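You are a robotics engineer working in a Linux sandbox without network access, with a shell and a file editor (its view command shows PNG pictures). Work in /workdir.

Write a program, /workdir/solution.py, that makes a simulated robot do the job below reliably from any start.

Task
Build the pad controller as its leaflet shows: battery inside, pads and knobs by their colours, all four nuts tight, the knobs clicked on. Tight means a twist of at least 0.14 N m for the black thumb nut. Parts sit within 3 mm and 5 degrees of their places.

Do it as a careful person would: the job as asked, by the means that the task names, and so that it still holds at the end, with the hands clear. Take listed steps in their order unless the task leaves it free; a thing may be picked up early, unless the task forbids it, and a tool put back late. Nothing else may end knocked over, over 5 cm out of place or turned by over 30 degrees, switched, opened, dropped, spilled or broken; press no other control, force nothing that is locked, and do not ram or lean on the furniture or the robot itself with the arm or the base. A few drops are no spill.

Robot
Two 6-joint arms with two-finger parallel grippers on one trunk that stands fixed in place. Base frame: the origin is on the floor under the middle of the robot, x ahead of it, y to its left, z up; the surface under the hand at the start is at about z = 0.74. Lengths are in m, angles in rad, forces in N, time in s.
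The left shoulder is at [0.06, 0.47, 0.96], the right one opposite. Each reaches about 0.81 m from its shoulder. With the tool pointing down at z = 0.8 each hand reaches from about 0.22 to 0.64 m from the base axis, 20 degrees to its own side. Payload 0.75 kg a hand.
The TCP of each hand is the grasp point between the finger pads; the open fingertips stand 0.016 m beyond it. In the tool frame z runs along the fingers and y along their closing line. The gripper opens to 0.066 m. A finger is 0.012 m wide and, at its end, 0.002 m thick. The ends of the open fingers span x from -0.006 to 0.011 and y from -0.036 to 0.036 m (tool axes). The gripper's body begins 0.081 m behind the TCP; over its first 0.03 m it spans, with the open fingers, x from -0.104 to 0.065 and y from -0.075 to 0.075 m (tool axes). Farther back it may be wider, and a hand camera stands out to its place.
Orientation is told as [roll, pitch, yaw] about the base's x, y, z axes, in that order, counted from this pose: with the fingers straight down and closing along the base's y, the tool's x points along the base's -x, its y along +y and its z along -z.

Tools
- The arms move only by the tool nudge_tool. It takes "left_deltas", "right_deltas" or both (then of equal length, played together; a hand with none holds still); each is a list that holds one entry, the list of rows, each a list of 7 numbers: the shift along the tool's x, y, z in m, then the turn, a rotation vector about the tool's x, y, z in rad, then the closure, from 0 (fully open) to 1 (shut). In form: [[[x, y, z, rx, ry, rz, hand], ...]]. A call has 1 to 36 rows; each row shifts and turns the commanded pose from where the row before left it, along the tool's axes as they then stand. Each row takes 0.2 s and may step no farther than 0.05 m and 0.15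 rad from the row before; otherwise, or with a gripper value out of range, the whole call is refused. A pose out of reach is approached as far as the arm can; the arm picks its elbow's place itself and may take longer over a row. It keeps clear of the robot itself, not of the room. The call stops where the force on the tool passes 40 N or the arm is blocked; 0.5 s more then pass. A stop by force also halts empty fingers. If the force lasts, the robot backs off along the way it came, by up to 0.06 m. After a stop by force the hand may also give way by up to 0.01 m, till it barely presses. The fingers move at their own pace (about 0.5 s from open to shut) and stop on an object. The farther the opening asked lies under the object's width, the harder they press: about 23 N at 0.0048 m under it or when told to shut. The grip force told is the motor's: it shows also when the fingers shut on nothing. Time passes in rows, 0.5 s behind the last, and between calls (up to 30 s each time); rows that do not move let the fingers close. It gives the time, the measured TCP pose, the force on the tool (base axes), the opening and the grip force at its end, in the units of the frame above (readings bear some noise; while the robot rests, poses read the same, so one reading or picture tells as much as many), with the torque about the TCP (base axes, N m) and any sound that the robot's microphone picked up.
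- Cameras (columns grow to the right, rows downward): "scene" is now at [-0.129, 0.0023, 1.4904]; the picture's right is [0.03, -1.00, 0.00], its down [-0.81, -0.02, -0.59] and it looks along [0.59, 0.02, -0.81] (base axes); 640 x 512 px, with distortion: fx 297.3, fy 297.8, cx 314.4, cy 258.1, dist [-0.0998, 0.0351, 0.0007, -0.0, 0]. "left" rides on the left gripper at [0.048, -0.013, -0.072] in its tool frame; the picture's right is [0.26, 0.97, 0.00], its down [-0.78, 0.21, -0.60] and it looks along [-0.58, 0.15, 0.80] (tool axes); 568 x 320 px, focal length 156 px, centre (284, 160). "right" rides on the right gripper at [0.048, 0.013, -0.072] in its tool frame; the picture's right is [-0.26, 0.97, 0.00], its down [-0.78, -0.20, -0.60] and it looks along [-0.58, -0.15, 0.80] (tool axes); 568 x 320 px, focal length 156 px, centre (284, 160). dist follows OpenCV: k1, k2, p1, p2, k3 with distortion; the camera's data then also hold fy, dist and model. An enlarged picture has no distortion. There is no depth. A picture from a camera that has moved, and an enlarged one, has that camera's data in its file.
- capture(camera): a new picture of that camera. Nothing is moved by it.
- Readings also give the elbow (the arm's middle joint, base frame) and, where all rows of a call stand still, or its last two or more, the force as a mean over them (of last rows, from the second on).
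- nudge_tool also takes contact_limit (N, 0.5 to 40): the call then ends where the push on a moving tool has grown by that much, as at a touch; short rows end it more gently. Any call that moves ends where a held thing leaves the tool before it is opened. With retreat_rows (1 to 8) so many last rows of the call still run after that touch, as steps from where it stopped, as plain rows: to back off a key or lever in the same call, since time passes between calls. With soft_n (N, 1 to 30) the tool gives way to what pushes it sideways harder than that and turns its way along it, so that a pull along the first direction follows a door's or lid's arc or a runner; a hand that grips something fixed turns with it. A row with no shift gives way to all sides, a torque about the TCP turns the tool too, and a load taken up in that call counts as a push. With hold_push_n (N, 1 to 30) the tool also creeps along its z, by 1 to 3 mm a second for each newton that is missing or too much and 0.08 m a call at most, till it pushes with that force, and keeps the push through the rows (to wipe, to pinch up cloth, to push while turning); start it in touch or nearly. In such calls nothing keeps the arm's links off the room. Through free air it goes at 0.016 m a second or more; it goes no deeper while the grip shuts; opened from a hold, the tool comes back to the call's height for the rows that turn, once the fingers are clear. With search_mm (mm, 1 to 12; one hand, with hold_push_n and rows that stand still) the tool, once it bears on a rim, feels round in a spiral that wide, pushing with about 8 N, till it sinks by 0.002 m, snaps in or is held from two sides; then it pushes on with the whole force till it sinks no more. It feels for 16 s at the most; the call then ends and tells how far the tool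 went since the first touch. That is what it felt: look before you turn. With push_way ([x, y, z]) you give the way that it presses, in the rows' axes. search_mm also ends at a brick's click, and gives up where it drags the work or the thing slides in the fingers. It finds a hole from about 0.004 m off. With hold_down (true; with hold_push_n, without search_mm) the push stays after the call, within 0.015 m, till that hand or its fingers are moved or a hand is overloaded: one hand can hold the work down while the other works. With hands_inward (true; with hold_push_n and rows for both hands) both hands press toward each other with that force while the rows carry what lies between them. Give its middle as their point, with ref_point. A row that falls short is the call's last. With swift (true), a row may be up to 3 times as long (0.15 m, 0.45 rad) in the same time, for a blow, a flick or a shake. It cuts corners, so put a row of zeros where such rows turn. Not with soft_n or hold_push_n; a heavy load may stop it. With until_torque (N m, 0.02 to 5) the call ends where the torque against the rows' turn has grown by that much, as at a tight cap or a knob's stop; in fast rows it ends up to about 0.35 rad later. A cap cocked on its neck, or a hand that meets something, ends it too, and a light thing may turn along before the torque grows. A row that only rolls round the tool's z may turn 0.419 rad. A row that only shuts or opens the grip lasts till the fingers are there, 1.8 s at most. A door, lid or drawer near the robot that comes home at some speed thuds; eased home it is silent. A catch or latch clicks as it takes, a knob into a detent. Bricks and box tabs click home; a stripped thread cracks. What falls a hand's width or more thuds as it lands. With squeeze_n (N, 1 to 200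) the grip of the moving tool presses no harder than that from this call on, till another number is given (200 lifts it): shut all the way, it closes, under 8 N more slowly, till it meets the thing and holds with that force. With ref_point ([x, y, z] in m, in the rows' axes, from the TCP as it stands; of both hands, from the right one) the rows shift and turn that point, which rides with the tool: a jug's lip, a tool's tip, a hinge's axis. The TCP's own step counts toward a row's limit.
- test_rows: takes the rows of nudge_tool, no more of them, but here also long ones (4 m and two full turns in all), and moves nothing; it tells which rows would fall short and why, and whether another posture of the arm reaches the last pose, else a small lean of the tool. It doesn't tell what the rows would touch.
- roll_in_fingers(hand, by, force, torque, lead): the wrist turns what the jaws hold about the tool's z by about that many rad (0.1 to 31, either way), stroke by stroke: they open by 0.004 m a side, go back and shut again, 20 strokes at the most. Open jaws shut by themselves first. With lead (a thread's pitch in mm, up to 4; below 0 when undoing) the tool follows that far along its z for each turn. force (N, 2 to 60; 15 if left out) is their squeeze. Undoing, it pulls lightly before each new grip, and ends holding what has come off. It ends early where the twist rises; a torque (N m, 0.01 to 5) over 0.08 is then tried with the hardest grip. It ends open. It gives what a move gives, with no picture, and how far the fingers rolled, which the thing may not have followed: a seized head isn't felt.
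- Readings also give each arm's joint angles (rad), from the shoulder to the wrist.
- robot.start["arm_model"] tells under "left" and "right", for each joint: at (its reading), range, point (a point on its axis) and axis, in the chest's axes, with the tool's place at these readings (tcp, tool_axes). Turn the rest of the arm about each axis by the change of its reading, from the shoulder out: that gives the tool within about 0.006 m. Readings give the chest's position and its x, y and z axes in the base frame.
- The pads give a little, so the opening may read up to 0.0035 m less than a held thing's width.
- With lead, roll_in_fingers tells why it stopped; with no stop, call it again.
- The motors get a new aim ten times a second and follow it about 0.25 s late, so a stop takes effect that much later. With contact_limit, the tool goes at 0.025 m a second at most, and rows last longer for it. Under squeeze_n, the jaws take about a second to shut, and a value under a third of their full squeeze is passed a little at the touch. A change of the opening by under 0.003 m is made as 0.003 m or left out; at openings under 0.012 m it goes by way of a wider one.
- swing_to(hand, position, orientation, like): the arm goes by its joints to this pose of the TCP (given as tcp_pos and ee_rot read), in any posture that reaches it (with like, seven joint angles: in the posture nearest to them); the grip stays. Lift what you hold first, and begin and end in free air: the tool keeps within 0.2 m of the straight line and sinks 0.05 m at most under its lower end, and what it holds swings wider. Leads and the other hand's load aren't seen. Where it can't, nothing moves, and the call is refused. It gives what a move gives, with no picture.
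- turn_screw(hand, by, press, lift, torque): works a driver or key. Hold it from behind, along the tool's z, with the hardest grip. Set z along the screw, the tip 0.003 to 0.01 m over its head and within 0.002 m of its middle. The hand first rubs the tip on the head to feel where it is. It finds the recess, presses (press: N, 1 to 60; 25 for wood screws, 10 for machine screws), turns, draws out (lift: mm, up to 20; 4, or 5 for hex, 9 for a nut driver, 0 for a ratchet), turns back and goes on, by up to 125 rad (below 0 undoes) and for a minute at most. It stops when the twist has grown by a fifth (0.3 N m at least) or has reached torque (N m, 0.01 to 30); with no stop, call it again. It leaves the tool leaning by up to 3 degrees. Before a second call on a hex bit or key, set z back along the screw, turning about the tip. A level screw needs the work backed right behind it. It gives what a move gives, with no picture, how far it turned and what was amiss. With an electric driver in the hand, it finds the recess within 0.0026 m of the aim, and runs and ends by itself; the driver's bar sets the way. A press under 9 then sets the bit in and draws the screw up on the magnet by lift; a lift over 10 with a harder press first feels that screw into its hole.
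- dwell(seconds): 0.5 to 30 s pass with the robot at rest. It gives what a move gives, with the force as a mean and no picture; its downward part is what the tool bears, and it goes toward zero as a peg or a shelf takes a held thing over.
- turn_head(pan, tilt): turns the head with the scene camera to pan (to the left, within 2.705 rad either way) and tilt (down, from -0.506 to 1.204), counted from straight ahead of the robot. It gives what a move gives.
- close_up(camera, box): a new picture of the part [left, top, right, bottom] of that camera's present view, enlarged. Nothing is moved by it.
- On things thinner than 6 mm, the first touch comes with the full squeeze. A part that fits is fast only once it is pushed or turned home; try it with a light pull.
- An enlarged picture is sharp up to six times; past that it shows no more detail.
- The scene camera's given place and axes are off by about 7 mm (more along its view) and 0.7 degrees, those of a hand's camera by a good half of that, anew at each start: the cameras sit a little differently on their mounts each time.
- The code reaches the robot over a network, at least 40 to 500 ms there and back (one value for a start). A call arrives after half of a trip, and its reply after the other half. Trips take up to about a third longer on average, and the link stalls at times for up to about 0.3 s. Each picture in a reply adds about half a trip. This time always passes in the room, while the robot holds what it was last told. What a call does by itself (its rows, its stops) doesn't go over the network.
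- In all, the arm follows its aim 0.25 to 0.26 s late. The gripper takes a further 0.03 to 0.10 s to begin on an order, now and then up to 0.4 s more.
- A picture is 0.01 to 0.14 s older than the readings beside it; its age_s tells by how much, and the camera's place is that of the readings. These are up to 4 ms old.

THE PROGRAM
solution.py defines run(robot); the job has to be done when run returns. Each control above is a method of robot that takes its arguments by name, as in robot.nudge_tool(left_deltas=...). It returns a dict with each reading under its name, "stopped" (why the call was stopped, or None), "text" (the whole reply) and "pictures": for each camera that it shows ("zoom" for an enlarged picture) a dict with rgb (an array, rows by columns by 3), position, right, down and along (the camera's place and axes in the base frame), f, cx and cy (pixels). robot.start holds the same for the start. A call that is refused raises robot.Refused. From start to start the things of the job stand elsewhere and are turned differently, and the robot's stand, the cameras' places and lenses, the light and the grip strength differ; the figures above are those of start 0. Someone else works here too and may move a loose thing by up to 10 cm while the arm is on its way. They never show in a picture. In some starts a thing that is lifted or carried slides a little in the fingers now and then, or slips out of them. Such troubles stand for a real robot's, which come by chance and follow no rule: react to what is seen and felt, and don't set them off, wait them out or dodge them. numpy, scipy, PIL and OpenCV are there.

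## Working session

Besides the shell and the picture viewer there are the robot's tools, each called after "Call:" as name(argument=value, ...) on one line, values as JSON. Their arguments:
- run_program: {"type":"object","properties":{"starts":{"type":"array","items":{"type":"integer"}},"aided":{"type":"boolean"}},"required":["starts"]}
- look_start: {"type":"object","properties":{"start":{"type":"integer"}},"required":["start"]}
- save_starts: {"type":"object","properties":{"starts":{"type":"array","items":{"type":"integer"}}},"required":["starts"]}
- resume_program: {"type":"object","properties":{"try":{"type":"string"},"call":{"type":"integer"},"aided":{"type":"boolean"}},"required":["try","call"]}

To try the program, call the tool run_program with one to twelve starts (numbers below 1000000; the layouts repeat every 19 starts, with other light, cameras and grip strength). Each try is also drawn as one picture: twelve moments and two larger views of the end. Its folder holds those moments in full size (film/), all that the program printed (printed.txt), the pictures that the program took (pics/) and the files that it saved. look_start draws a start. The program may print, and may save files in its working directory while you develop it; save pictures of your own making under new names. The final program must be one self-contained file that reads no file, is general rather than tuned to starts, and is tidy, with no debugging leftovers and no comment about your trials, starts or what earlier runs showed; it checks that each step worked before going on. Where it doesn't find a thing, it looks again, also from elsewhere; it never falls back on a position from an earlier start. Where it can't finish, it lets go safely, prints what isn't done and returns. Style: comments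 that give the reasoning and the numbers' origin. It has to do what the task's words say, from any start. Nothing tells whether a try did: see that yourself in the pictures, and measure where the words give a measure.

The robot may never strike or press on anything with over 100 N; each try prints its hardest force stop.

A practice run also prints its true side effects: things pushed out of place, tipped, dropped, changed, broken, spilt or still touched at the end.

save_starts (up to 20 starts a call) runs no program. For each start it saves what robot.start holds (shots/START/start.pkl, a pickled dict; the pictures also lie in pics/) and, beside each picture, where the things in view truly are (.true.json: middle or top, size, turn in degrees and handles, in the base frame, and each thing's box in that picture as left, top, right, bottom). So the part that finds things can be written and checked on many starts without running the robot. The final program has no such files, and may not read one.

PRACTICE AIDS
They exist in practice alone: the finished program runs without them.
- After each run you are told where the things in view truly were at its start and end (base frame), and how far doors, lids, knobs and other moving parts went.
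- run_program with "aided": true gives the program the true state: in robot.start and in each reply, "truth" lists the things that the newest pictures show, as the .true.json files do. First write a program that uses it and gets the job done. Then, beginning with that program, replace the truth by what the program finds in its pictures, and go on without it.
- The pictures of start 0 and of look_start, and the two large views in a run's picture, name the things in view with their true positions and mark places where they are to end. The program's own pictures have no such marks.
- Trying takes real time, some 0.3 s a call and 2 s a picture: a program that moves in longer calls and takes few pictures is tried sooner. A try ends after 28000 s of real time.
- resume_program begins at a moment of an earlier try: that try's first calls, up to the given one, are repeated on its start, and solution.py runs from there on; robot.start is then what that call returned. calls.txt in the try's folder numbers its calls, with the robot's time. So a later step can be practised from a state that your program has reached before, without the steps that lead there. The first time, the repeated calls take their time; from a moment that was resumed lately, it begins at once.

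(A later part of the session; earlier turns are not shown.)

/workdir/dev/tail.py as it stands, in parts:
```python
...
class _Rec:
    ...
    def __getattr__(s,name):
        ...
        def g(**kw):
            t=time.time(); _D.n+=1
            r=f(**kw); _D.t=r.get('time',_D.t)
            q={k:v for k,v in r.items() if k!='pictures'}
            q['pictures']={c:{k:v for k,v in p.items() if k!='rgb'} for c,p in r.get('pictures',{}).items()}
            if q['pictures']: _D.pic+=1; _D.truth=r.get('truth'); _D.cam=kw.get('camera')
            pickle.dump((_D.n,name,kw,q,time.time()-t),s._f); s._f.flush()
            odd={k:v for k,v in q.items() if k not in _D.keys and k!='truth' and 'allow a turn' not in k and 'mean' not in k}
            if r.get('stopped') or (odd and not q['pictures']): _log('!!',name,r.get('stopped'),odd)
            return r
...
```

```bash
cd /workdir; grep -n "TROUBLE\|> step\|!!" runs/022_start1/trace.txt | cut -c1-200; grep -n -B22 -A3 "passed its limit" runs/022_start1/trace.txt | cut -c1-220 | head -40
```

```text
51:  48     92 > step slot battery [0. 0.]
116: 117    192       !! nudge_tool None {'left hand out of reach, approached as far as the arm can': "row 1 (row 1: the arm would meet the robot's body; short by 0.005 m and 0.0 rad)"}
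159: 167    262       !! nudge_tool stopped in row 5 (right hand): the force on the tool passed its limit at 40 N (the readings are from after the stop); the commanded pose is now the measured one {'s
160: 167    262       TROUBLE set_down the right arm stopped in row 5 (right hand): the force on the tool passed its limit at 40 N (the readings are from after the stop)
162: 168    263   !! nudge_tool None {'stops so far': '1, the hardest at 40 N'}
164: 169    265     !! nudge_tool None {'stops so far': '1, the hardest at 40 N'}
169: 171    266     !! nudge_tool None {'stops so far': '1, the hardest at 40 N'}
170: 172    267     !! nudge_tool None {'stops so far': '1, the hardest at 40 N'}
172: 173    268     !! nudge_tool None {'stops so far': '1, the hardest at 40 N'}
173: 174    269     !! nudge_tool None {'stops so far': '1, the hardest at 40 N'}
174: 175    270     !! nudge_tool None {'stops so far': '1, the hardest at 40 N'}
176: 176    271     !! nudge_tool None {'stops so far': '1, the hardest at 40 N'}
177: 177    272     !! nudge_tool None {'stops so far': '1, the hardest at 40 N'}
179: 178    273     !! nudge_tool None {'stops so far': '1, the hardest at 40 N'}
180: 179    275     !! nudge_tool None {'stops so far': '1, the hardest at 40 N'}
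185: 181    283     !! nudge_tool None {'stops so far': '1, the hardest at 40 N'}
194: 187    283 > step slot battery [0. 0.]
199: 188    297       !! nudge_tool None {'stops so far': '1, the hardest at 40 N'}
202: 190    299       !! nudge_tool None {'stops so far': '1, the hardest at 40 N'}
203: 191    300       !! nudge_tool None {'stops so far': '1, the hardest at 40 N'}
205: 192    301       !! nudge_tool None {'stops so far': '1, the hardest at 40 N'}
207: 193    302       !! nudge_tool None {'stops so far': '1, the hardest at 40 N'}
208: 194    303       !! nudge_tool None {'stops so far': '1, the hardest at 40 N'}
210: 195    304       !! nudge_tool None {'stops so far': '1, the hardest at 40 N'}
216: 197    306       !! nudge_tool stopped in row 3 (right hand): the held thing left the tool; the commanded pose is now the measured one {'stops so far': '1, the hardest at 40 N', 'stopped in row 3
217: 197    306       TROUBLE set_down the right arm stopped in row 3 (right hand): the held thing left the tool
219: 198    308   !! nudge_tool None {'stops so far': '1, the hardest at 40 N'}
220: 199    309   !! nudge_tool None {'stops so far': '1, the hardest at 40 N'}
223: 200    317     !! nudge_tool None {'stops so far': '1, the hardest at 40 N'}
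232: 206    317 > step slot battery [0. 0.]
237: 207    331       !! nudge_tool None {'stops so far': '1, the hardest at 40 N'}
238: 208    332       !! nudge_tool None {'stops so far': '1, the hardest at 40 N'}
241: 210    334       !! nudge_tool None {'stops so far': '1, the hardest at 40 N'}
242: 211    335       !! nudge_tool None {'stops so far': '1, the hardest at 40 N'}
244: 212    336       !! nudge_tool None {'stops so far': '1, the hardest at 40 N'}
246: 213    337       !! nudge_tool None {'stops so far': '1, the hardest at 40 N'}
247: 214    338       !! nudge_tool None {'stops so far': '1, the hardest at 40 N'}
249: 215    339       !! nudge_tool None {'stops so far': '1, the hardest at 40 N'}
255: 217    343       !! nudge_tool None {'stops so far': '1, the hardest at 40 N'}
260: 219    344       !! nudge_tool None {'stops so far': '1, the hardest at 40 N'}
262: 220    345       !! nudge_tool None {'stops so far': '1, the hardest at 40 N'}
263: 221    346       !! nudge_tool None {'stops so far': '1, the hardest at 40 N'}
265: 222    347       !! nudge_tool None {'stops so far': '1, the hardest at 40 N'}
266: 223    348       !! nudge_tool None {'stops so far': '1, the hardest at 40 N'}
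268: 224    350       !! nudge_tool None {'stops so far': '1, the hardest at 40 N'}
269: 225    351       !! nudge_tool None {'stops so far': '1, the hardest at 40 N'}
274: 227    360       !! nudge_tool None {'stops so far': '1, the hardest at 40 N'}
275: 228    361       !! nudge_tool None {'stops so far': '1, the hardest at 40 N'}
286: 235    372     !! nudge_tool None {'stops so far': '1, the hardest at 40 N'}
289: 237    374     !! nudge_tool None {'stops so far': '1, the hardest at 40 N'}
291: 238    374     !! nudge_tool None {'stops so far': '1, the hardest at 40 N'}
292: 239    376     !! nudge_tool None {'stops so far': '1, the hardest at 40 N'}
294: 240    376     !! nudge_tool None {'stops so far': '1, the hardest at 40 N'}
295: 241    378     !! nudge_tool None {'stops so far': '1, the hardest at 40 N'}
297: 242    379     !! nudge_tool None {'stops so far': '1, the hardest at 40 N'}
301: 243    379     TROUBLE sight_load the battery is not in the fingers as it should be
303: 244    380   !! nudge_tool stopped in row 1 (right hand): the held thing left the tool; the commanded pose is now the measured one {'stops so far': '1, the hardest at 40 N', 'stopped in row 1 (ri
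304: 244    380   TROUBLE let_go the right arm stopped in row 1 (right hand): the held thing left the tool
306: 245    382   !! nudge_tool None {'stops so far': '1, the hardest at 40 N'}
307: 246    383   !! nudge_tool None {'stops so far': '1, the hardest at 40 N'}
310: 247    390     !! nudge_tool None {'stops so far': '1, the hardest at 40 N'}
319: 253    390 > step slot battery [0. 0.]
322: 254    398     !! nudge_tool None {'stops so far': '1, the hardest at 40 N'}
325: 256    400     !! nudge_tool None {'stops so far': '1, the hardest at 40 N'}
326: 257    401     !! nudge_tool None {'stops so far': '1, the hardest at 40 N'}
327: 258    402     !! nudge_tool None {'stops so far': '1, the hardest at 40 N'}
329: 259    403     !! nudge_tool None {'stops so far': '1, the hardest at 40 N'}
330: 260    404     !! nudge_tool None {'stops so far': '1, the hardest at 40 N'}
332: 261    405     !! nudge_tool None {'stops so far': '1, the hardest at 40 N'}
333: 262    406     !! nudge_tool None {'stops so far': '1, the hardest at 40 N'}
335: 263    407     !! nudge_tool None {'stops so far': '1, the hardest at 40 N'}
341: 265    416     !! nudge_tool None {'stops so far': '1, the hardest at 40 N'}
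342: 266    416     !! nudge_tool None {'stops so far': '1, the hardest at 40 N'}
349: 269    418     !! nudge_tool None {'stops so far': '1, the hardest at 40 N'}
350: 270    419     !! nudge_tool None {'stops so far': '1, the hardest at 40 N'}
351: 271    420     !! nudge_tool None {'stops so far': '1, the hardest at 40 N'}
352: 272    421     !! nudge_tool None {'stops so far': '1, the hardest at 40 N'}
353: 273    422     !! nudge_tool None {'stops so far': '1, the hardest at 40 N'}
354: 274    423     !! nudge_tool None {'stops so far': '1, the hardest at 40 N'}
357: 275    424       !! nudge_tool None {'stops so far': '1, the hardest at 40 N'}
358: 276    425       !! nudge_tool None {'stops so far': '1, the hardest at 40 N'}
359: 277    426       !! nudge_tool None {'stops so far': '1, the hardest at 40 N'}
360: 278    427       !! nudge_tool None {'stops so far': '1, the hardest at 40 N'}
361: 279    428       !! nudge_tool None {'stops so far': '1, the hardest at 40 N'}
362: 280    429       !! nudge_tool None {'stops so far': '1, the hardest at 40 N'}
364: 281    430     !! nudge_tool None {'stops so far': '1, the hardest at 40 N'}
365: 282    431     !! nudge_tool None {'stops so far': '1, the hardest at 40 N'}
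367: 283    432     !! nudge_tool None {'stops so far': '1, the hardest at 40 N'}
368: 284    433     !! nudge_tool None {'stops so far': '1, the hardest at 40 N'}
375: 286    433 > step slot board [0. 0.]
378: 287    441     !! nudge_tool None {'stops so far': '1, the hardest at 40 N'}
379: 288    445     !! nudge_tool None {'stops so far': '1, the hardest at 40 N'}
382: 290    447     !! nudge_tool None {'stops so far': '1, the hardest at 40 N'}
384: 291    448     !! nudge_tool None {'stops so far': '1, the hardest at 40 N'}
385: 292    449     !! nudge_tool None {'stops so far': '1, the hardest at 40 N'}
387: 293    450     !! nudge_tool None {'stops so far': '1, the hardest at 40 N'}
388: 294    451     !! nudge_tool None {'stops so far': '1, the hardest at 40 N'}
390: 295    452     !! nudge_tool None {'stops so far': '1, the hardest at 40 N'}
395: 297    459     !! nudge_tool None {'stops so far': '1, the hardest at 40 N'}
398: 299    461     !! nudge_tool None {'stops so far': '1, the hardest at 40 N'}
403: 301    463     !! nudge_tool None {'stops so far': '1, the hardest at 40 N'}
404: 302    464     !! nudge_tool None {'stops so far': '1, the hardest at 40 N'}
405: 303    465     !! nudge_tool None {'stops so far': '1, the hardest at 40 N'}
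408: 304    466       !! nudge_tool None {'stops so far': '1, the hardest at 40 N'}
409: 305    466       !! nudge_tool None {'stops so far': '1, the hardest at 40 N'}
410: 306    468       !! nudge_tool None {'stops so far': '1, the hardest at 40 N'}
411: 307    468       !! nudge_tool None {'stops so far': '1, the hardest at 40 N'}
412: 308    469       !! nudge_tool None {'stops so far': '1, the hardest at 40 N'}
413: 309    470       !! nudge_tool None {'stops so far': '1, the hardest at 40 N'}
414: 310    471       !! nudge_tool None {'stops so far': '1, the hardest at 40 N'}
415: 311    472       !! nudge_tool None {'stops so far': '1, the hardest at 40 N'}
416: 312    473       !! nudge_tool None {'stops so far': '1, the hardest at 40 N'}
417: 313    474       !! nudge_tool None {'stops so far': '1, the hardest at 40 N'}
418: 314    475       !! nudge_tool None {'stops so far': '1, the hardest at 40 N'}
419: 315    476       !! nudge_tool None {'stops so far': '1, the hardest at 40 N'}
421: 316    477     !! nudge_tool None {'stops so far': '1, the hardest at 40 N'}
422: 317    478     !! nudge_tool None {'stops so far': '1, the hardest at 40 N'}
424: 318    480     !! nudge_tool None {'stops so far': '1, the hardest at 40 N'}
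425: 319    481     !! nudge_tool None {'stops so far': '1, the hardest at 40 N'}
431: 321    488     !! nudge_tool None {'stops so far': '1, the hardest at 40 N'}
438: 326    488 > step slot red pad [-54.   2.]
441: 327    498     !! nudge_tool None {'stops so far': '1, the hardest at 40 N'}
444: 329    499     !! nudge_tool None {'stops so far': '1, the hardest at 40 N'}
446: 330    500     !! nudge_tool None {'stops so far': '1, the hardest at 40 N'}
447: 331    501     !! nudge_tool None {'stops so far': '1, the hardest at 40 N'}
448: 332    502     !! nudge_tool None {'stops so far': '1, the hardest at 40 N'}
450: 333    503     !! nudge_tool None {'stops so far': '1, the hardest at 40 N'}
451: 334    504     !! nudge_tool None {'stops so far': '1, the hardest at 40 N'}
453: 335    505     !! nudge_tool None {'stops so far': '1, the hardest at 40 N'}
457: 337    509     !! nudge_tool None {'stops so far': '1, the hardest at 40 N'}
464: 340    510     !! nudge_tool None {'stops so far': '1, the hardest at 40 N'}
465: 341    511     !! nudge_tool None {'stops so far': '1, the hardest at 40 N'}
466: 342    512     !! nudge_tool None {'stops so far': '1, the hardest at 40 N'}
467: 343    513     !! nudge_tool None {'stops so far': '1, the hardest at 40 N'}
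468: 344    514     !! nudge_tool None {'stops so far': '1, the hardest at 40 N'}
469: 345    515     !! nudge_tool None {'stops so far': '1, the hardest at 40 N'}
470: 346    516     !! nudge_tool None {'stops so far': '1, the hardest at 40 N'}
473: 347    517       !! nudge_tool None {'stops so far': '1, the hardest at 40 N'}
474: 348    518       !! nudge_tool None {'stops so far': '1, the hardest at 40 N'}
475: 349    519       !! nudge_tool None {'stops so far': '1, the hardest at 40 N'}
476: 350    520       !! nudge_tool None {'stops so far': '1, the hardest at 40 N'}
477: 351    521       !! nudge_tool None {'stops so far': '1, the hardest at 40 N'}
479: 352    522     !! nudge_tool None {'stops so far': '1, the hardest at 40 N'}
480: 353    523     !! nudge_tool None {'stops so far': '1, the hardest at 40 N'}
482: 354    524     !! nudge_tool None {'stops so far': '1, the hardest at 40 N'}
483: 355    526     !! nudge_tool None {'stops so far': '1, the hardest at 40 N'}
489: 357    526 > step slot yellow pad [-18.   2.]
492: 358    532     !! nudge_tool None {'stops so far': '1, the hardest at 40 N'}
495: 360    534     !! nudge_tool None {'stops so far': '1, the hardest at 40 N'}
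497: 361    535     !! nudge_tool None {'stops so far': '1, the hardest at 40 N'}
498: 362    536     !! nudge_tool None {'stops so far': '1, the hardest at 40 N'}
499: 363    537     !! nudge_tool None {'stops so far': '1, the hardest at 40 N'}
501: 364    538     !! nudge_tool None {'stops so far': '1, the hardest at 40 N'}
502: 365    539     !! nudge_tool None {'stops so far': '1, the hardest at 40 N'}
504: 366    540     !! nudge_tool None {'stops so far': '1, the hardest at 40 N'}
510: 368    545     !! nudge_tool None {'stops so far': '1, the hardest at 40 N'}
515: 371    546     !! nudge_tool None {'stops so far': '1, the hardest at 40 N'}
516: 372    547     !! nudge_tool None {'stops so far': '1, the hardest at 40 N'}
517: 373    548     !! nudge_tool None {'stops so far': '1, the hardest at 40 N'}
518: 374    549     !! nudge_tool None {'stops so far': '1, the hardest at 40 N'}
519: 375    550     !! nudge_tool None {'stops so far': '1, the hardest at 40 N'}
520: 376    551     !! nudge_tool None {'stops so far': '1, the hardest at 40 N'}
523: 377    552       !! nudge_tool None {'stops so far': '1, the hardest at 40 N'}
524: 378    553       !! nudge_tool None {'stops so far': '1, the hardest at 40 N'}
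525: 379    554       !! nudge_tool None {'stops so far': '1, the hardest at 40 N'}
526: 380    555       !! nudge_tool None {'stops so far': '1, the hardest at 40 N'}
527: 381    556       !! nudge_tool None {'stops so far': '1, the hardest at 40 N'}
529: 382    557     !! nudge_tool None {'stops so far': '1, the hardest at 40 N'}
530: 383    558     !! nudge_tool None {'stops so far': '1, the hardest at 40 N'}
532: 384    560     !! nudge_tool None {'stops so far': '1, the hardest at 40 N'}
533: 385    561     !! nudge_tool None {'stops so far': '1, the hardest at 40 N'}
539: 387    561 > step slot green pad [18.  2.]
542: 388    570     !! nudge_tool None {'stops so far': '1, the hardest at 40 N'}
543: 389    571     !! nudge_tool None {'stops so far': '1, the hardest at 40 N'}
546: 391    573     !! nudge_tool None {'stops so far': '1, the hardest at 40 N'}
547: 392    574     !! nudge_tool None {'stops so far': '1, the hardest at 40 N'}
549: 393    575     !! nudge_tool None {'stops so far': '1, the hardest at 40 N'}
551: 394    576     !! nudge_tool None {'stops so far': '1, the hardest at 40 N'}
< truncated lines 180-256 >
...'1, the hardest at 40 N'}
718: 490    700     !! nudge_tool None {'stops so far': '1, the hardest at 40 N'}
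721: 491    701       !! nudge_tool None {'stops so far': '1, the hardest at 40 N'}
722: 492    702       !! nudge_tool None {'stops so far': '1, the hardest at 40 N'}
723: 493    703       !! nudge_tool None {'stops so far': '1, the hardest at 40 N'}
724: 494    704       !! nudge_tool None {'stops so far': '1, the hardest at 40 N'}
726: 495    705       !! nudge_tool None {'stops so far': '1, the hardest at 40 N'}
727: 496    707       !! nudge_tool None {'stops so far': '1, the hardest at 40 N'}
728: 497    709       !! nudge_tool None {'stops so far': '1, the hardest at 40 N'}
729: 498    710       !! nudge_tool None {'stops so far': '1, the hardest at 40 N'}
730: 499    712       !! nudge_tool None {'stops so far': '1, the hardest at 40 N'}
731: 500    714       !! nudge_tool None {'stops so far': '1, the hardest at 40 N'}
732: 501    716       !! nudge_tool None {'stops so far': '1, the hardest at 40 N'}
733: 502    718       !! nudge_tool None {'stops so far': '1, the hardest at 40 N'}
734: 503    719       !! nudge_tool None {'stops so far': '1, the hardest at 40 N'}
735: 504    721       !! nudge_tool None {'stops so far': '1, the hardest at 40 N'}
736: 505    723       !! nudge_tool None {'stops so far': '1, the hardest at 40 N'}
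737: 506    724       !! nudge_tool None {'stops so far': '1, the hardest at 40 N'}
739: 507    724     !! nudge_tool None {'stops so far': '1, the hardest at 40 N'}
740: 508    726     !! nudge_tool None {'stops so far': '1, the hardest at 40 N'}
742: 509    727     !! nudge_tool None {'stops so far': '1, the hardest at 40 N'}
743: 510    728     !! nudge_tool None {'stops so far': '1, the hardest at 40 N'}
749: 512    728 > step slot yellow pad [ 18. -42.]
752: 513    737     !! nudge_tool None {'stops so far': '1, the hardest at 40 N'}
753: 514    738     !! nudge_tool None {'stops so far': '1, the hardest at 40 N'}
754: 515    745     !! nudge_tool None {'stops so far': '1, the hardest at 40 N'}
757: 517    747     !! nudge_tool None {'stops so far': '1, the hardest at 40 N'}
758: 518    748     !! nudge_tool None {'stops so far': '1, the hardest at 40 N'}
760: 519    749     !! nudge_tool None {'stops so far': '1, the hardest at 40 N'}
762: 520    750     !! nudge_tool None {'stops so far': '1, the hardest at 40 N'}
763: 521    751     !! nudge_tool None {'stops so far': '1, the hardest at 40 N'}
765: 522    752     !! nudge_tool None {'stops so far': '1, the hardest at 40 N'}
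771: 524    756     !! nudge_tool None {'stops so far': '1, the hardest at 40 N'}
778: 527    757     !! nudge_tool None {'stops so far': '1, the hardest at 40 N'}
779: 528    758     !! nudge_tool None {'stops so far': '1, the hardest at 40 N'}
780: 529    759     !! nudge_tool None {'stops so far': '1, the hardest at 40 N'}
781: 530    760     !! nudge_tool None {'stops so far': '1, the hardest at 40 N'}
784: 531    761       !! nudge_tool None {'stops so far': '1, the hardest at 40 N'}
785: 532    762       !! nudge_tool None {'stops so far': '1, the hardest at 40 N'}
786: 533    763       !! nudge_tool None {'stops so far': '1, the hardest at 40 N'}
787: 534    764       !! nudge_tool None {'stops so far': '1, the hardest at 40 N'}
788: 535    765       !! nudge_tool None {'stops so far': '1, the hardest at 40 N'}
790: 536    766     !! nudge_tool None {'stops so far': '1, the hardest at 40 N'}
791: 537    767     !! nudge_tool None {'stops so far': '1, the hardest at 40 N'}
793: 538    769     !! nudge_tool None {'stops so far': '1, the hardest at 40 N'}
794: 539    770     !! nudge_tool None {'stops so far': '1, the hardest at 40 N'}
801: 541    770 > step slot green pad [ 54. -42.]
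804: 542    779     !! nudge_tool None {'stops so far': '1, the hardest at 40 N'}
805: 543    780     !! nudge_tool None {'stops so far': '1, the hardest at 40 N'}
806: 544    784     !! nudge_tool None {'stops so far': '1, the hardest at 40 N'}
809: 546    785     !! nudge_tool None {'stops so far': '1, the hardest at 40 N'}
811: 547    786     !! nudge_tool None {'stops so far': '1, the hardest at 40 N'}
812: 548    787     !! nudge_tool None {'stops so far': '1, the hardest at 40 N'}
813: 549    788     !! nudge_tool None {'stops so far': '1, the hardest at 40 N'}
815: 550    789     !! nudge_tool None {'stops so far': '1, the hardest at 40 N'}
816: 551    790     !! nudge_tool None {'stops so far': '1, the hardest at 40 N'}
818: 552    791     !! nudge_tool None {'stops so far': '1, the hardest at 40 N'}
823: 554    796     !! nudge_tool None {'stops so far': '1, the hardest at 40 N'}
828: 557    798     !! nudge_tool None {'stops so far': '1, the hardest at 40 N'}
829: 558    799     !! nudge_tool None {'stops so far': '1, the hardest at 40 N'}
830: 559    800     !! nudge_tool None {'stops so far': '1, the hardest at 40 N'}
831: 560    800     !! nudge_tool None {'stops so far': '1, the hardest at 40 N'}
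834: 561    801       !! nudge_tool None {'stops so far': '1, the hardest at 40 N'}
835: 562    802       !! nudge_tool None {'stops so far': '1, the hardest at 40 N'}
836: 563    803       !! nudge_tool None {'stops so far': '1, the hardest at 40 N'}
837: 564    804       !! nudge_tool None {'stops so far': '1, the hardest at 40 N'}
838: 565    805       !! nudge_tool None {'stops so far': '1, the hardest at 40 N'}
840: 566    806     !! nudge_tool None {'stops so far': '1, the hardest at 40 N'}
841: 567    807     !! nudge_tool None {'stops so far': '1, the hardest at 40 N'}
843: 568    809     !! nudge_tool None {'stops so far': '1, the hardest at 40 N'}
844: 569    810     !! nudge_tool None {'stops so far': '1, the hardest at 40 N'}
850: 571    810 > step slot plate [0. 0.]
853: 572    816     !! nudge_tool None {'stops so far': '1, the hardest at 40 N'}
854: 573    819     !! nudge_tool None {'stops so far': '1, the hardest at 40 N'}
857: 575    821     !! nudge_tool None {'stops so far': '1, the hardest at 40 N'}
859: 576    822     !! nudge_tool None {'stops so far': '1, the hardest at 40 N'}
861: 577    823     !! nudge_tool None {'stops so far': '1, the hardest at 40 N'}
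862: 578    824     !! nudge_tool None {'stops so far': '1, the hardest at 40 N'}
864: 578    824     TROUBLE pick the fingers closed to 0 mm on the plate
866: 579    826   !! nudge_tool None {'stops so far': '1, the hardest at 40 N'}
867: 580    827   !! nudge_tool None {'stops so far': '1, the hardest at 40 N'}
870: 581    830     !! nudge_tool None {'stops so far': '1, the hardest at 40 N'}
877: 586    830 > step slot plate [0. 0.]
880: 587    838     !! nudge_tool None {'stops so far': '1, the hardest at 40 N'}
883: 589    839     !! nudge_tool None {'stops so far': '1, the hardest at 40 N'}
885: 590    840     !! nudge_tool None {'stops so far': '1, the hardest at 40 N'}
887: 591    841     !! nudge_tool None {'stops so far': '1, the hardest at 40 N'}
888: 592    842     !! nudge_tool None {'stops so far': '1, the hardest at 40 N'}
890: 593    844     !! nudge_tool stopped in row 2 (right hand): the held thing left the tool; the commanded pose is now the measured one {'stops so far': '1, the hardest at 40 N', 'stopped in row 2 (
891: 593    844     TROUBLE pick the right arm stopped in row 2 (right hand): the held thing left the tool
893: 594    846   !! nudge_tool None {'stops so far': '1, the hardest at 40 N'}
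894: 595    847   !! nudge_tool None {'stops so far': '1, the hardest at 40 N'}
897: 596    850     !! nudge_tool None {'stops so far': '1, the hardest at 40 N'}
904: 601    850 > step slot plate [0. 0.]
907: 602    857     !! nudge_tool None {'stops so far': '1, the hardest at 40 N'}
910: 604    859     !! nudge_tool None {'stops so far': '1, the hardest at 40 N'}
911: 605    860     !! nudge_tool None {'stops so far': '1, the hardest at 40 N'}
913: 606    861     !! nudge_tool None {'stops so far': '1, the hardest at 40 N'}
915: 607    862     !! nudge_tool None {'stops so far': '1, the hardest at 40 N'}
916: 608    863     !! nudge_tool None {'stops so far': '1, the hardest at 40 N'}
918: 608    863     TROUBLE pick the fingers closed to 0 mm on the plate
920: 609    864   !! nudge_tool None {'stops so far': '1, the hardest at 40 N'}
921: 610    866   !! nudge_tool None {'stops so far': '1, the hardest at 40 N'}
924: 611    869     !! nudge_tool None {'stops so far': '1, the hardest at 40 N'}
931: 616    869 > step slot plate [0. 0.]
934: 617    876     !! nudge_tool None {'stops so far': '1, the hardest at 40 N'}
937: 619    878     !! nudge_tool None {'stops so far': '1, the hardest at 40 N'}
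938: 620    879     !! nudge_tool None {'stops so far': '1, the hardest at 40 N'}
940: 621    880     !! nudge_tool None {'stops so far': '1, the hardest at 40 N'}
941: 622    881     !! nudge_tool None {'stops so far': '1, the hardest at 40 N'}
942: 623    882     !! nudge_tool None {'stops so far': '1, the hardest at 40 N'}
943: 624    882     !! nudge_tool None {'stops so far': '1, the hardest at 40 N'}
945: 625    883     !! nudge_tool None {'stops so far': '1, the hardest at 40 N'}
946: 626    884     !! nudge_tool None {'stops so far': '1, the hardest at 40 N'}
948: 626    884     TROUBLE pick the fingers closed to 0 mm on the plate
950: 627    886   !! nudge_tool None {'stops so far': '1, the hardest at 40 N'}
951: 628    887   !! nudge_tool None {'stops so far': '1, the hardest at 40 N'}
954: 629    891     !! nudge_tool None {'stops so far': '1, the hardest at 40 N'}
961: 634    891 > step slot plate [0. 0.]
964: 635    898     !! nudge_tool None {'stops so far': '1, the hardest at 40 N'}
967: 637    900     !! nudge_tool None {'stops so far': '1, the hardest at 40 N'}
969: 638    900     !! nudge_tool None {'stops so far': '1, the hardest at 40 N'}
971: 639    901     !! nudge_tool None {'stops so far': '1, the hardest at 40 N'}
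972: 640    902     !! nudge_tool None {'stops so far': '1, the hardest at 40 N'}
974: 640    902     TROUBLE pick the fingers closed to 0 mm on the plate
976: 641    904   !! nudge_tool None {'stops so far': '1, the hardest at 40 N'}
977: 642    905   !! nudge_tool None {'stops so far': '1, the hardest at 40 N'}
980: 643    909     !! nudge_tool None {'stops so far': '1, the hardest at 40 N'}
987: 648    909 > step slot plate [0. 0.]
990: 649    916     !! nudge_tool None {'stops so far': '1, the hardest at 40 N'}
993: 651    917     !! nudge_tool None {'stops so far': '1, the hardest at 40 N'}
994: 652    918     !! nudge_tool None {'stops so far': '1, the hardest at 40 N'}
996: 653    919     !! nudge_tool None {'stops so far': '1, the hardest at 40 N'}
998: 654    920     !! nudge_tool None {'stops so far': '1, the hardest at 40 N'}
999: 655    921     !! nudge_tool None {'stops so far': '1, the hardest at 40 N'}
1001: 655    921     TROUBLE pick the fingers closed to 0 mm on the plate
1003: 656    923   !! nudge_tool None {'stops so far': '1, the hardest at 40 N'}
1004: 657    924   !! nudge_tool None {'stops so far': '1, the hardest at 40 N'}
1007: 658    928     !! nudge_tool None {'stops so far': '1, the hardest at 40 N'}
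1014: 663    928 > step slot plate [0. 0.]
1017: 664    934     !! nudge_tool None {'stops so far': '1, the hardest at 40 N'}
1020: 666    936     !! nudge_tool None {'stops so far': '1, the hardest at 40 N'}
1021: 667    937     !! nudge_tool None {'stops so far': '1, the hardest at 40 N'}
1023: 668    938     !! nudge_tool None {'stops so far': '1, the hardest at 40 N'}
1025: 669    939     !! nudge_tool None {'stops so far': '1, the hardest at 40 N'}
1026: 670    940     !! nudge_tool None {'stops so far': '1, the hardest at 40 N'}
1028: 670    940     TROUBLE pick the fingers closed to 0 mm on the plate
1030: 671    942   !! nudge_tool None {'stops so far': '1, the hardest at 40 N'}
1031: 672    943   !! nudge_tool None {'stops so far': '1, the hardest at 40 N'}
1034: 673    947     !! nudge_tool None {'stops so far': '1, the hardest at 40 N'}
137- 144    229       sight_load right = None held tip-in-part [-6.7  0.1  5.2] up-in-tool [-0.   0.1] gap 18.2 true-est [ 6.8 -7.1 -0.3] y-29.0 t0  
138- 144    229     > set_down right (460.0 -340.0 0.0 y-30.0 t0.0)
139- 146    233         fit#44 sight_load s0.96 L72 d[ 0.3 -0.2 -0.8 -0.1  0.7 -0.1]
140- 146    233       sight_load right = None held tip-in-part [-6.8  0.1  5.4] up-in-tool [-0.2  0.1] gap 18.2 true-est [ 6.2 -8.5 -0.7] y-59.0 t1  
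141- 147    234       settle (457.6 -338.5 25.4 y-30.4 t0.2) 2.00 = 0.68   
142- 150    237       lower right (457.6 -338.5 21.4 y-30.4 t0.2) = 0.36 F[-6.3 -1.6 10.6] tool(457.7 -339.4 21.7 y-30.5 t0.5) [3 calls] 
143- 152    239       fingers_to 29.20 = None gap 29.3 tool(457.9 -340.1 21.8 y-30.3 t0.6)  
144- 154    241       fingers_to 66.00 = None gap 66.0 tool(456.7 -340.9 60.0 y-30.3 t0.6)  
145- 155    241         fit#45 sight s0.94 L109 d[ 0.9 -0.6  0.8 -0.2  0.4 -0. ]
146- 155    241       sight right nut(460.0 -340.0 0.0 y-30.0 t0.0) = None (460.7 -341.1 0.4 y-30.0 t0.0) true-est [ 6.3 -7.9 -0.9] y-59.0 t0  
147- 155    241     next_move case(583.2 -30.3 0.2 y-94.6 t0.1) (330.0 -30.0 0.0 y-90.0 t0.0) False = move right c1.1 lean10 at[98.6  0.7 18.9] gy-90 ->(330.0 -30.0 0.0 y-90.0 t0.0) True   
148- 155    241     > pick case(583.2 -30.3 0.2 y-94.6 t0.1) move right c1.1 lean10 at[98.6  0.7 18.9] gy-90 ->(330.0 -30.0 0.0 y-90.0 t0.0)
149- 158    251         fit#46 sight s0.83 L728 d[-0.1  1.8 -0.5 -0.5 -0.2 -0.1]
150- 158    251       sight right case(583.2 -30.3 0.2 y-94.6 t0.1) = None (585.1 -30.4 -0.5 y-94.7 t0.3) true-est [ 3.8 -7.7 -0.1] y-95.0 t0  
151- 160    254       settle (571.2 -128.1 55.8 y175.3 t9.7) 1.80 = 1.45  [2 calls] 
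152- 162    256       settle (571.2 -128.1 37.8 y175.3 t9.7) 1.20 = 0.97  [2 calls] 
153- 164    258       fingers_to 0 = None gap 2.6 tool(570.1 -127.9 31.1 y175.3 t9.5)  
154- 166    259         fit#47 sight_load s0.83 L395 d[ 1.6  1.3 -6.1  0.2 -3.1 -0.1]
155- 166    259         fit#47 sight_load s0.83 L396 d[ 1.5  1.3 -6.2  0.1 -3.1 -0.1]
156- 166    259         fit#47 sight_load s0.83 L395 d[ 1.6  1.3 -6.1  0.2 -3.1 -0.1]
157- 166    259       sight_load right = None held tip-in-part [98.1 -1.5 16.9] up-in-tool [ 9.6 -3. ] gap 3.1 true-est [ 3.5 -6.8  0.5] y-95.0 t4  
158- 166    259     > set_down right (330.0 -30.0 0.0 y-90.0 t0.0)
159: 167    262       !! nudge_tool stopped in row 5 (right hand): the force on the tool passed its limit at 40 N (the readings are from after the stop); the commanded pose is now the measured one {'stops so far': '1, th
160: 167    262       TROUBLE set_down the right arm stopped in row 5 (right hand): the force on the tool passed its limit at 40 N (the readings are from after the stop)
161- 167    262 > let_go 
162- 168    263   !! nudge_tool None {'stops so far': '1, the hardest at 40 N'}
163- 168    263   > set_down right (585.1 -30.4 -0.5 y-94.7 t0.3)
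```

```bash
cd /workdir && grep -B14 -A2 "!!.*passed its limit" runs/022_start8/trace.txt | cut -c1-220 | head -40;  grep -B14 -A2 "!!.*passed its limit" runs/022_start3/trace.txt | cut -c1-220 | head -20
```

```text
 151    219       sight right purple knob(500.0 -300.0 0.0 y60.0 t0.0) = None (502.0 -298.6 -0.2 y60.0 t0.0)   
 151    219     by_way_of case(619.5 -59.0 0.3 y-74.5 t0.1) (380.0 0.0 0.0 y90.0 t0.0) False = move right c3.0 lean-20 at[ 98.6 -23.6  19.7] gy90 ->(380.0 0.0 0.0 y-90.0 t0.0)   [1.5 cpu]
 151    219     next_move case(619.5 -59.0 0.3 y-74.5 t0.1) (380.0 0.0 0.0 y90.0 t0.0) False = move right c3.0 lean-20 at[ 98.6 -23.6  19.7] gy90 ->(380.0 0.0 0.0 y-90.0 t0.0) False   [2.3 cpu]
 151    219     > pick case(619.5 -59.0 0.3 y-74.5 t0.1) move right c3.0 lean-20 at[ 98.6 -23.6  19.7] gy90 ->(380.0 0.0 0.0 y-90.0 t0.0)
 153    225         fit#47 sight s0.88 L625 d[ 0.5 -0.  -0.2  0.2  0.2  0.1]
 153    225       sight right case(619.5 -59.0 0.3 y-74.5 t0.1) = None (619.5 -59.5 -0.1 y-74.4 t0.2) true-est [-4.5 -8.4 -0.5] y-75.0 t0  
 154    226       settle (621.5 -161.4 57.7 y15.5 t20.1) 1.80 = 1.59   
 155    227       settle (621.5 -161.4 39.7 y15.5 t20.1) 1.20 = 0.42   
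 157    229       fingers_to 0 = None gap 2.6 tool(621.3 -161.2 35.8 y15.6 t20.3)  
 159    230         fit#48 sight_load s0.85 L572 d[ 1.   0.8 -4.1  0.3 -2.2 -0.2]
 159    230         fit#48 sight_load s0.85 L572 d[ 1.1  0.8 -4.1  0.3 -2.3 -0.2]
 159    230         fit#48 sight_load s0.85 L572 d[ 1.1  0.8 -4.1  0.4 -2.3 -0.2]
 159    230       sight_load right = None held tip-in-part [ 98.5 -23.9  20.2] up-in-tool [-19.9   2.1] gap 3.0 true-est [-5.2 -9.6  0.7] y-75.0 t3  
 159    230     > set_down right (380.0 0.0 0.0 y-90.0 t0.0)
 160    232       !! nudge_tool stopped in row 5 (right hand): the force on the tool passed its limit at 40 N (the readings are from after the stop); the commanded pose is now the measured one {'stops so far': '1, the ha
 160    232       TROUBLE set_down the right arm stopped in row 5 (right hand): the force on the tool passed its limit at 40 N (the readings are from after the stop)
 160    232 > let_go 
--
 187    262       settle (623.7 -162.6 58.6 y15.8 t20.2) 1.80 = 1.17  [2 calls] 
 188    263       !! nudge_tool None {'stops so far': '1, the hardest at 40 N'}
 189    264       !! nudge_tool None {'stops so far': '1, the hardest at 40 N'}
 190    265       !! nudge_tool None {'stops so far': '1, the hardest at 40 N'}
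 190    265       settle (623.7 -162.6 40.6 y15.8 t20.2) 1.20 = 0.33  [3 calls] 
 191    266       !! nudge_tool None {'stops so far': '1, the hardest at 40 N'}
 192    267       !! nudge_tool None {'stops so far': '1, the hardest at 40 N'}
 192    267       fingers_to 0 = None gap 2.6 tool(624.3 -163.1 35.4 y15.9 t20.4)  
 193    268       !! nudge_tool None {'stops so far': '1, the hardest at 40 N'}
 194    268         fit#58 sight_load s0.86 L569 d[ 1.1 -0.6 -5.  -0.  -2.1 -0.1]
 194    268         fit#58 sight_load s0.85 L569 d[ 1.  -0.5 -5.1  0.  -2.1 -0.1]
 194    268         fit#58 sight_load s0.84 L569 d[ 1.  -0.5 -5.1  0.  -2.1 -0.1]
 194    268       sight_load right = None held tip-in-part [ 98.3 -22.2  19.7] up-in-tool [-20.3   2.3] gap 3.0 true-est [-5.  -8.8  0.4] y-75.0 t3  
 194    268     > set_down right (380.0 0.0 0.0 y-90.0 t0.0)
 195    269       !! nudge_tool stopped in row 5 (right hand): the force on the tool passed its limit at 40 N (the readings are from after the stop); the commanded pose is now the measured one {'stops so far': '2, the ha
 195    269       TROUBLE set_down the right arm stopped in row 5 (right hand): the force on the tool passed its limit at 40 N (the readings are from after the stop)
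 195    269 > let_go 
--
 216    295       sight right case(624.2 -58.1 -0.1 y-73.5 t0.1) = None (623.7 -58.6 -0.1 y-73.6 t0.1) true-est [-4.7 -9.3 -0.5] y-74.0 t0  
 217    296       !! nudge_tool None {'stops so far': '2, the hardest at 40 N'}
 217    296       settle (627.3 -160.4 57.8 y16.4 t20.1) 1.80 = 1.55   
 218    297       !! nudge_tool None {'stops so far': '2, the hardest at 40 N'}
 131    211         fit#42 sight s0.98 L204 d[ 0.4 -0.6  0.3 -0.  -0.   0.3]
 131    211       sight left battery(430.0 0.0 0.0 y120.0 t0.0) = None (430.3 0.6 0.3 y120.3 t0.0) true-est [-1.3  4.4 -0.8] y120.0 t0  
 131    211     next_move case(617.2 132.3 -0.4 y-96.2 t0.1) (450.0 195.0 0.0 y-140.0 t0.0) False = move left c0.5 lean10 at[  0.7 -70.6  18.9] gy180 ->(450.0 195.0 0.0 y-140.0 t0.0) True   
 131    211     > pick case(617.2 132.3 -0.4 y-96.2 t0.1) move left c0.5 lean10 at[  0.7 -70.6  18.9] gy180 ->(450.0 195.0 0.0 y-140.0 t0.0)
 133    218         fit#43 sight s0.89 L373 d[ 1.  -1.3  1.1 -0.3 -0.  -0.2]
 133    218       sight left case(617.2 132.3 -0.4 y-96.2 t0.1) = None (615.8 131.5 1.0 y-96.4 t0.2) true-est [-0.9  4.5 -1.6] y-96.0 t0  
 134    220       settle (546.4 145.3 57.1 y83.6 t10.0) 1.80 = 1.66   
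 138    224       settle (546.4 145.3 39.1 y83.6 t10.0) 1.20 = 0.48  [4 calls] 
 140    226       fingers_to 0 = None gap 2.7 tool(547.1 145.2 35.7 y83.7 t10.1)  
 142    227         fit#44 sight_load s0.80 L266 d[ 0.3 -0.6 -2.  -1.1 -0.2  0. ]
 142    227         fit#44 sight_load s0.81 L269 d[ 0.2 -0.4 -2.2 -0.8 -0.2  0.1]
 142    227         fit#44 sight_load s0.80 L268 d[ 0.2 -0.4 -2.2 -0.8 -0.2  0. ]
 142    227       sight_load left = None held tip-in-part [  0.6 -70.4  19.9] up-in-tool [10.1 -1.5] gap 2.7 true-est [-2.1  4.4 -1. ] y-96.0 t2  
 142    227     > set_down left (450.0 195.0 0.0 y-140.0 t0.0)
 143    230       !! nudge_tool stopped in row 5 (left hand): the force on the tool passed its limit at 40 N (the readings are from after the stop); the commanded pose is now the measured one {'stops so far': '1, the har
 143    230       TROUBLE set_down the left arm stopped in row 5 (left hand): the force on the tool passed its limit at 40 N (the readings are from after the stop)
 143    230 > let_go 
--
 165    264       !! nudge_tool None {'stops so far': '1, the hardest at 40 N'}
 166    265       !! nudge_tool None {'stops so far': '1, the hardest at 40 N'}
```

```bash
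cd /workdir && sed -i "s/and 'mean' not in k}/and 'mean' not in k and not k.startswith('stop')}/" dev/tail.py && sed -i "/!! nudge_tool None {'stops so far': '[0-9]*, the hardest at [0-9]* N'}$/d" runs/022_*/trace.txt && cat dev/rec.py | head -40; python - <<'E'
import sys; sys.path.insert(0,'dev')
import pickle,numpy as np
np.set_printoptions(precision=1,suppress=True,linewidth=200)
def load(d):
    f=open(d+'/log.pkl','rb'); o={}
    while 1:
        try: r=pickle.load(f); o[r[0]]=r
        except EOFError: return o
for d,n in(('runs/022_start8',160),('runs/022_start3',143)):
    L=load(d)
    for k in(n-2,n):
        _,name,kw,q,_=L[k]; side=list(kw)[0].split('_')[0]
        print(k,np.array(list(kw.values())[0][0])[:9]*1e3, len(list(kw.values())[0][0]))
        print(q[side+'_contact_force'],q[side+'_torque'],np.array(q[side+'_tcp_pos'])*1e3,q['time'])
    print(q['text'][:900])
E
```

```text
import pickle, time
class Rec:
    """Dev proxy: logs all calls and replies (without pixels)."""
    def __init__(s, robot):
        s._r=robot; s.start=robot.start; s.Refused=robot.Refused; s.n=0
        s._f=open('log.pkl','wb'); s._dump('start',{},robot.start,0)
    def _dump(s,name,kw,r,dt):
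        q={k:v for k,v in r.items() if k!='pictures'}
        q['pictures']={c:{k:v for k,v in p.items() if k!='rgb'} for c,p in r.get('pictures',{}).items()}
        pickle.dump((s.n,name,kw,q,dt),s._f); s._f.flush()
    def __getattr__(s,name):
        f=getattr(s._r,name)
        def g(**kw):
            t=time.time(); s.n+=1; r=f(**kw); s._dump(name,kw,r,time.time()-t); return r
        return g
def load(d):
    out=[]
    with open(d+'/log.pkl','rb') as f:
        while True:
            try: out.append(pickle.load(f))
            except Exception: break
    return out
158 [[ -13.7    1.4  -28.1  -10.2  -25.2    6.3 1000. ]
 [  -3.2   -0.3   -9.5   -0.    -0.     0.4 1000. ]] 2
[2.0, 1.0, -7.1] [-0.29, -0.16, -0.03] [ 612.4 -176.9  784.7] 230.0
160 [[  -7.3   -0.2  -23.9   -0.4   -0.1   -0.1 1000. ]
 [   2.1   -0.6    3.4    2.2    5.9    0.  1000. ]
 [  15.     7.4   -3.4    6.6    0.3   27.  1000. ]
 [  18.3    9.3   -5.     5.    -0.5   34.9 1000. ]
 [  22.3   10.4   -6.1    6.1   -1.    37.7 1000. ]
 [  25.3   10.6   -7.1    6.9   -1.6   36.6 1000. ]
 [  27.1   10.2   -7.8    7.3   -2.2   32.8 1000. ]
 [  27.9    9.5   -8.2    7.3   -2.8   27.9 1000. ]
 [  27.4    8.5   -8.3    7.    -3.2   23.1 1000. ]] 15
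[-8.0, -4.5, -0.4] [0.05, -0.18, 0.05] [ 593.1 -181.2  775.8] 231.8
time: 231.8
left_tcp_pos: [0.3611, 0.4649, 1.0007]
left_ee_rot: [0.0, 0.016, -0.075]
left_contact_force: [1.1, -0.1, 0.1]
left_torque: [-0.01, 0.12, 0.0]
left_finger_gap: 0.0659
left_grip_force: 0.1
left_joint angles: [0.017, -0.159, 0.0, 1.948, 0.0, 1.368, -0.058]
left_elbow: [0.0711, 0.4699, 1.266]
right_tcp_pos: [0.5931, -0.1812, 0.7758]
right_ee_rot: [-0.012, -0.255, 0.201]
right_contact_force: [-8.0, -4.5, -0.4]
right_torque: [0.05, -0.18, 0.05]
right_finger_gap: 0.0026
right_grip_force: 30.0
right_joint angles: [0.527, 0.967, 0.0, 0.986, -0.113, 0.953, 0.382]
right_elbow: [0.303, -0.329, 1.0809]
right joints allow a turn about the tool's z of: [2.618, -3.316]
chest position: [0.0001, -0.0002, 0.9599]
chest axes: [[1.0, 0.0, 0.0], [0.0, 1.0, 0.0], [0.0, 0.0, 1.0]]
head pan, tilt: [0.002, 0.878]
stops so far: 1, the hardest at 40 N
stopped in row 5 (right hand): the force on the tool
141 [[   6.9   -7.6  -32.5   36.9   11.9    2.1 1000. ]
 [   1.3   -0.2  -10.     0.3   -0.2   -0.7 1000. ]] 2
[3.1, -2.1, -8.2] [-0.05, 0.21, 0.0] [541.8 151.1 784.2] 227.4
143 [[   3.3   -0.1  -25.5    0.8   -0.6   -1.9 1000. ]
 [  -0.7    1.1    3.5   -6.    -1.6   -0.4 1000. ]
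 [  -6.4   10.8    0.1   -9.     2.    48.  1000. ]
 [  -6.5   13.7   -0.3   -9.3   -0.9   67.5 1000. ]
 [  -6.7   17.    -0.3  -11.2   -0.3   81.8 1000. ]
 [  -5.9   19.5   -0.2  -12.4    0.8   91.3 1000. ]
 [  -4.3   21.     0.   -12.9    2.    95.9 1000. ]
 [  -2.2   21.3    0.2  -12.6    3.2   95.8 1000. ]
 [  -0.2   20.4    0.4  -11.6    4.1   90.9 1000. ]] 14
[-9.1, 5.1, 0.8] [-0.14, -0.33, 0.1] [524.  163.5 776.8] 229.7
time: 229.7
left_tcp_pos: [0.524, 0.1635, 0.7768]
left_ee_rot: [0.054, 0.122, 1.326]
left_contact_force: [-9.1, 5.1, 0.8]
left_torque: [-0.14, -0.33, 0.1]
left_finger_gap: 0.0029
left_grip_force: 30.8
left_joint angles: [0.536, 0.958, 0.0, 0.986, 0.143, 1.218, 1.808]
left_elbow: [0.2999, 0.3271, 1.0839]
right_tcp_pos: [0.3562, -0.4688, 0.9981]
right_ee_rot: [-0.058, 0.021, 0.061]
right_contact_force: [0.2, 0.7, -0.5]
right_torque: [0.0, -0.01, 0.0]
right_finger_gap: 0.0659
right_grip_force: 0.0
right_joint angles: [0.044, -0.169, 0.0, 1.97, -0.059, 1.363, -0.005]
right_elbow: [0.0679, -0.4699, 1.2661]
left joints allow a turn about the tool's z of: [4.887, -1.222]
chest position: [-0.0001, 0.0, 0.96]
chest axes: [[1.0, 0.0, 0.0001], [0.0, 1.0, 0.0], [-0.0001, 0.0, 1.0]]
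head pan, tilt: [0.0, 0.88]
stops so far: 1, the hardest at 40 N
stopped in row 5 (left hand): the force on the tool pa
```

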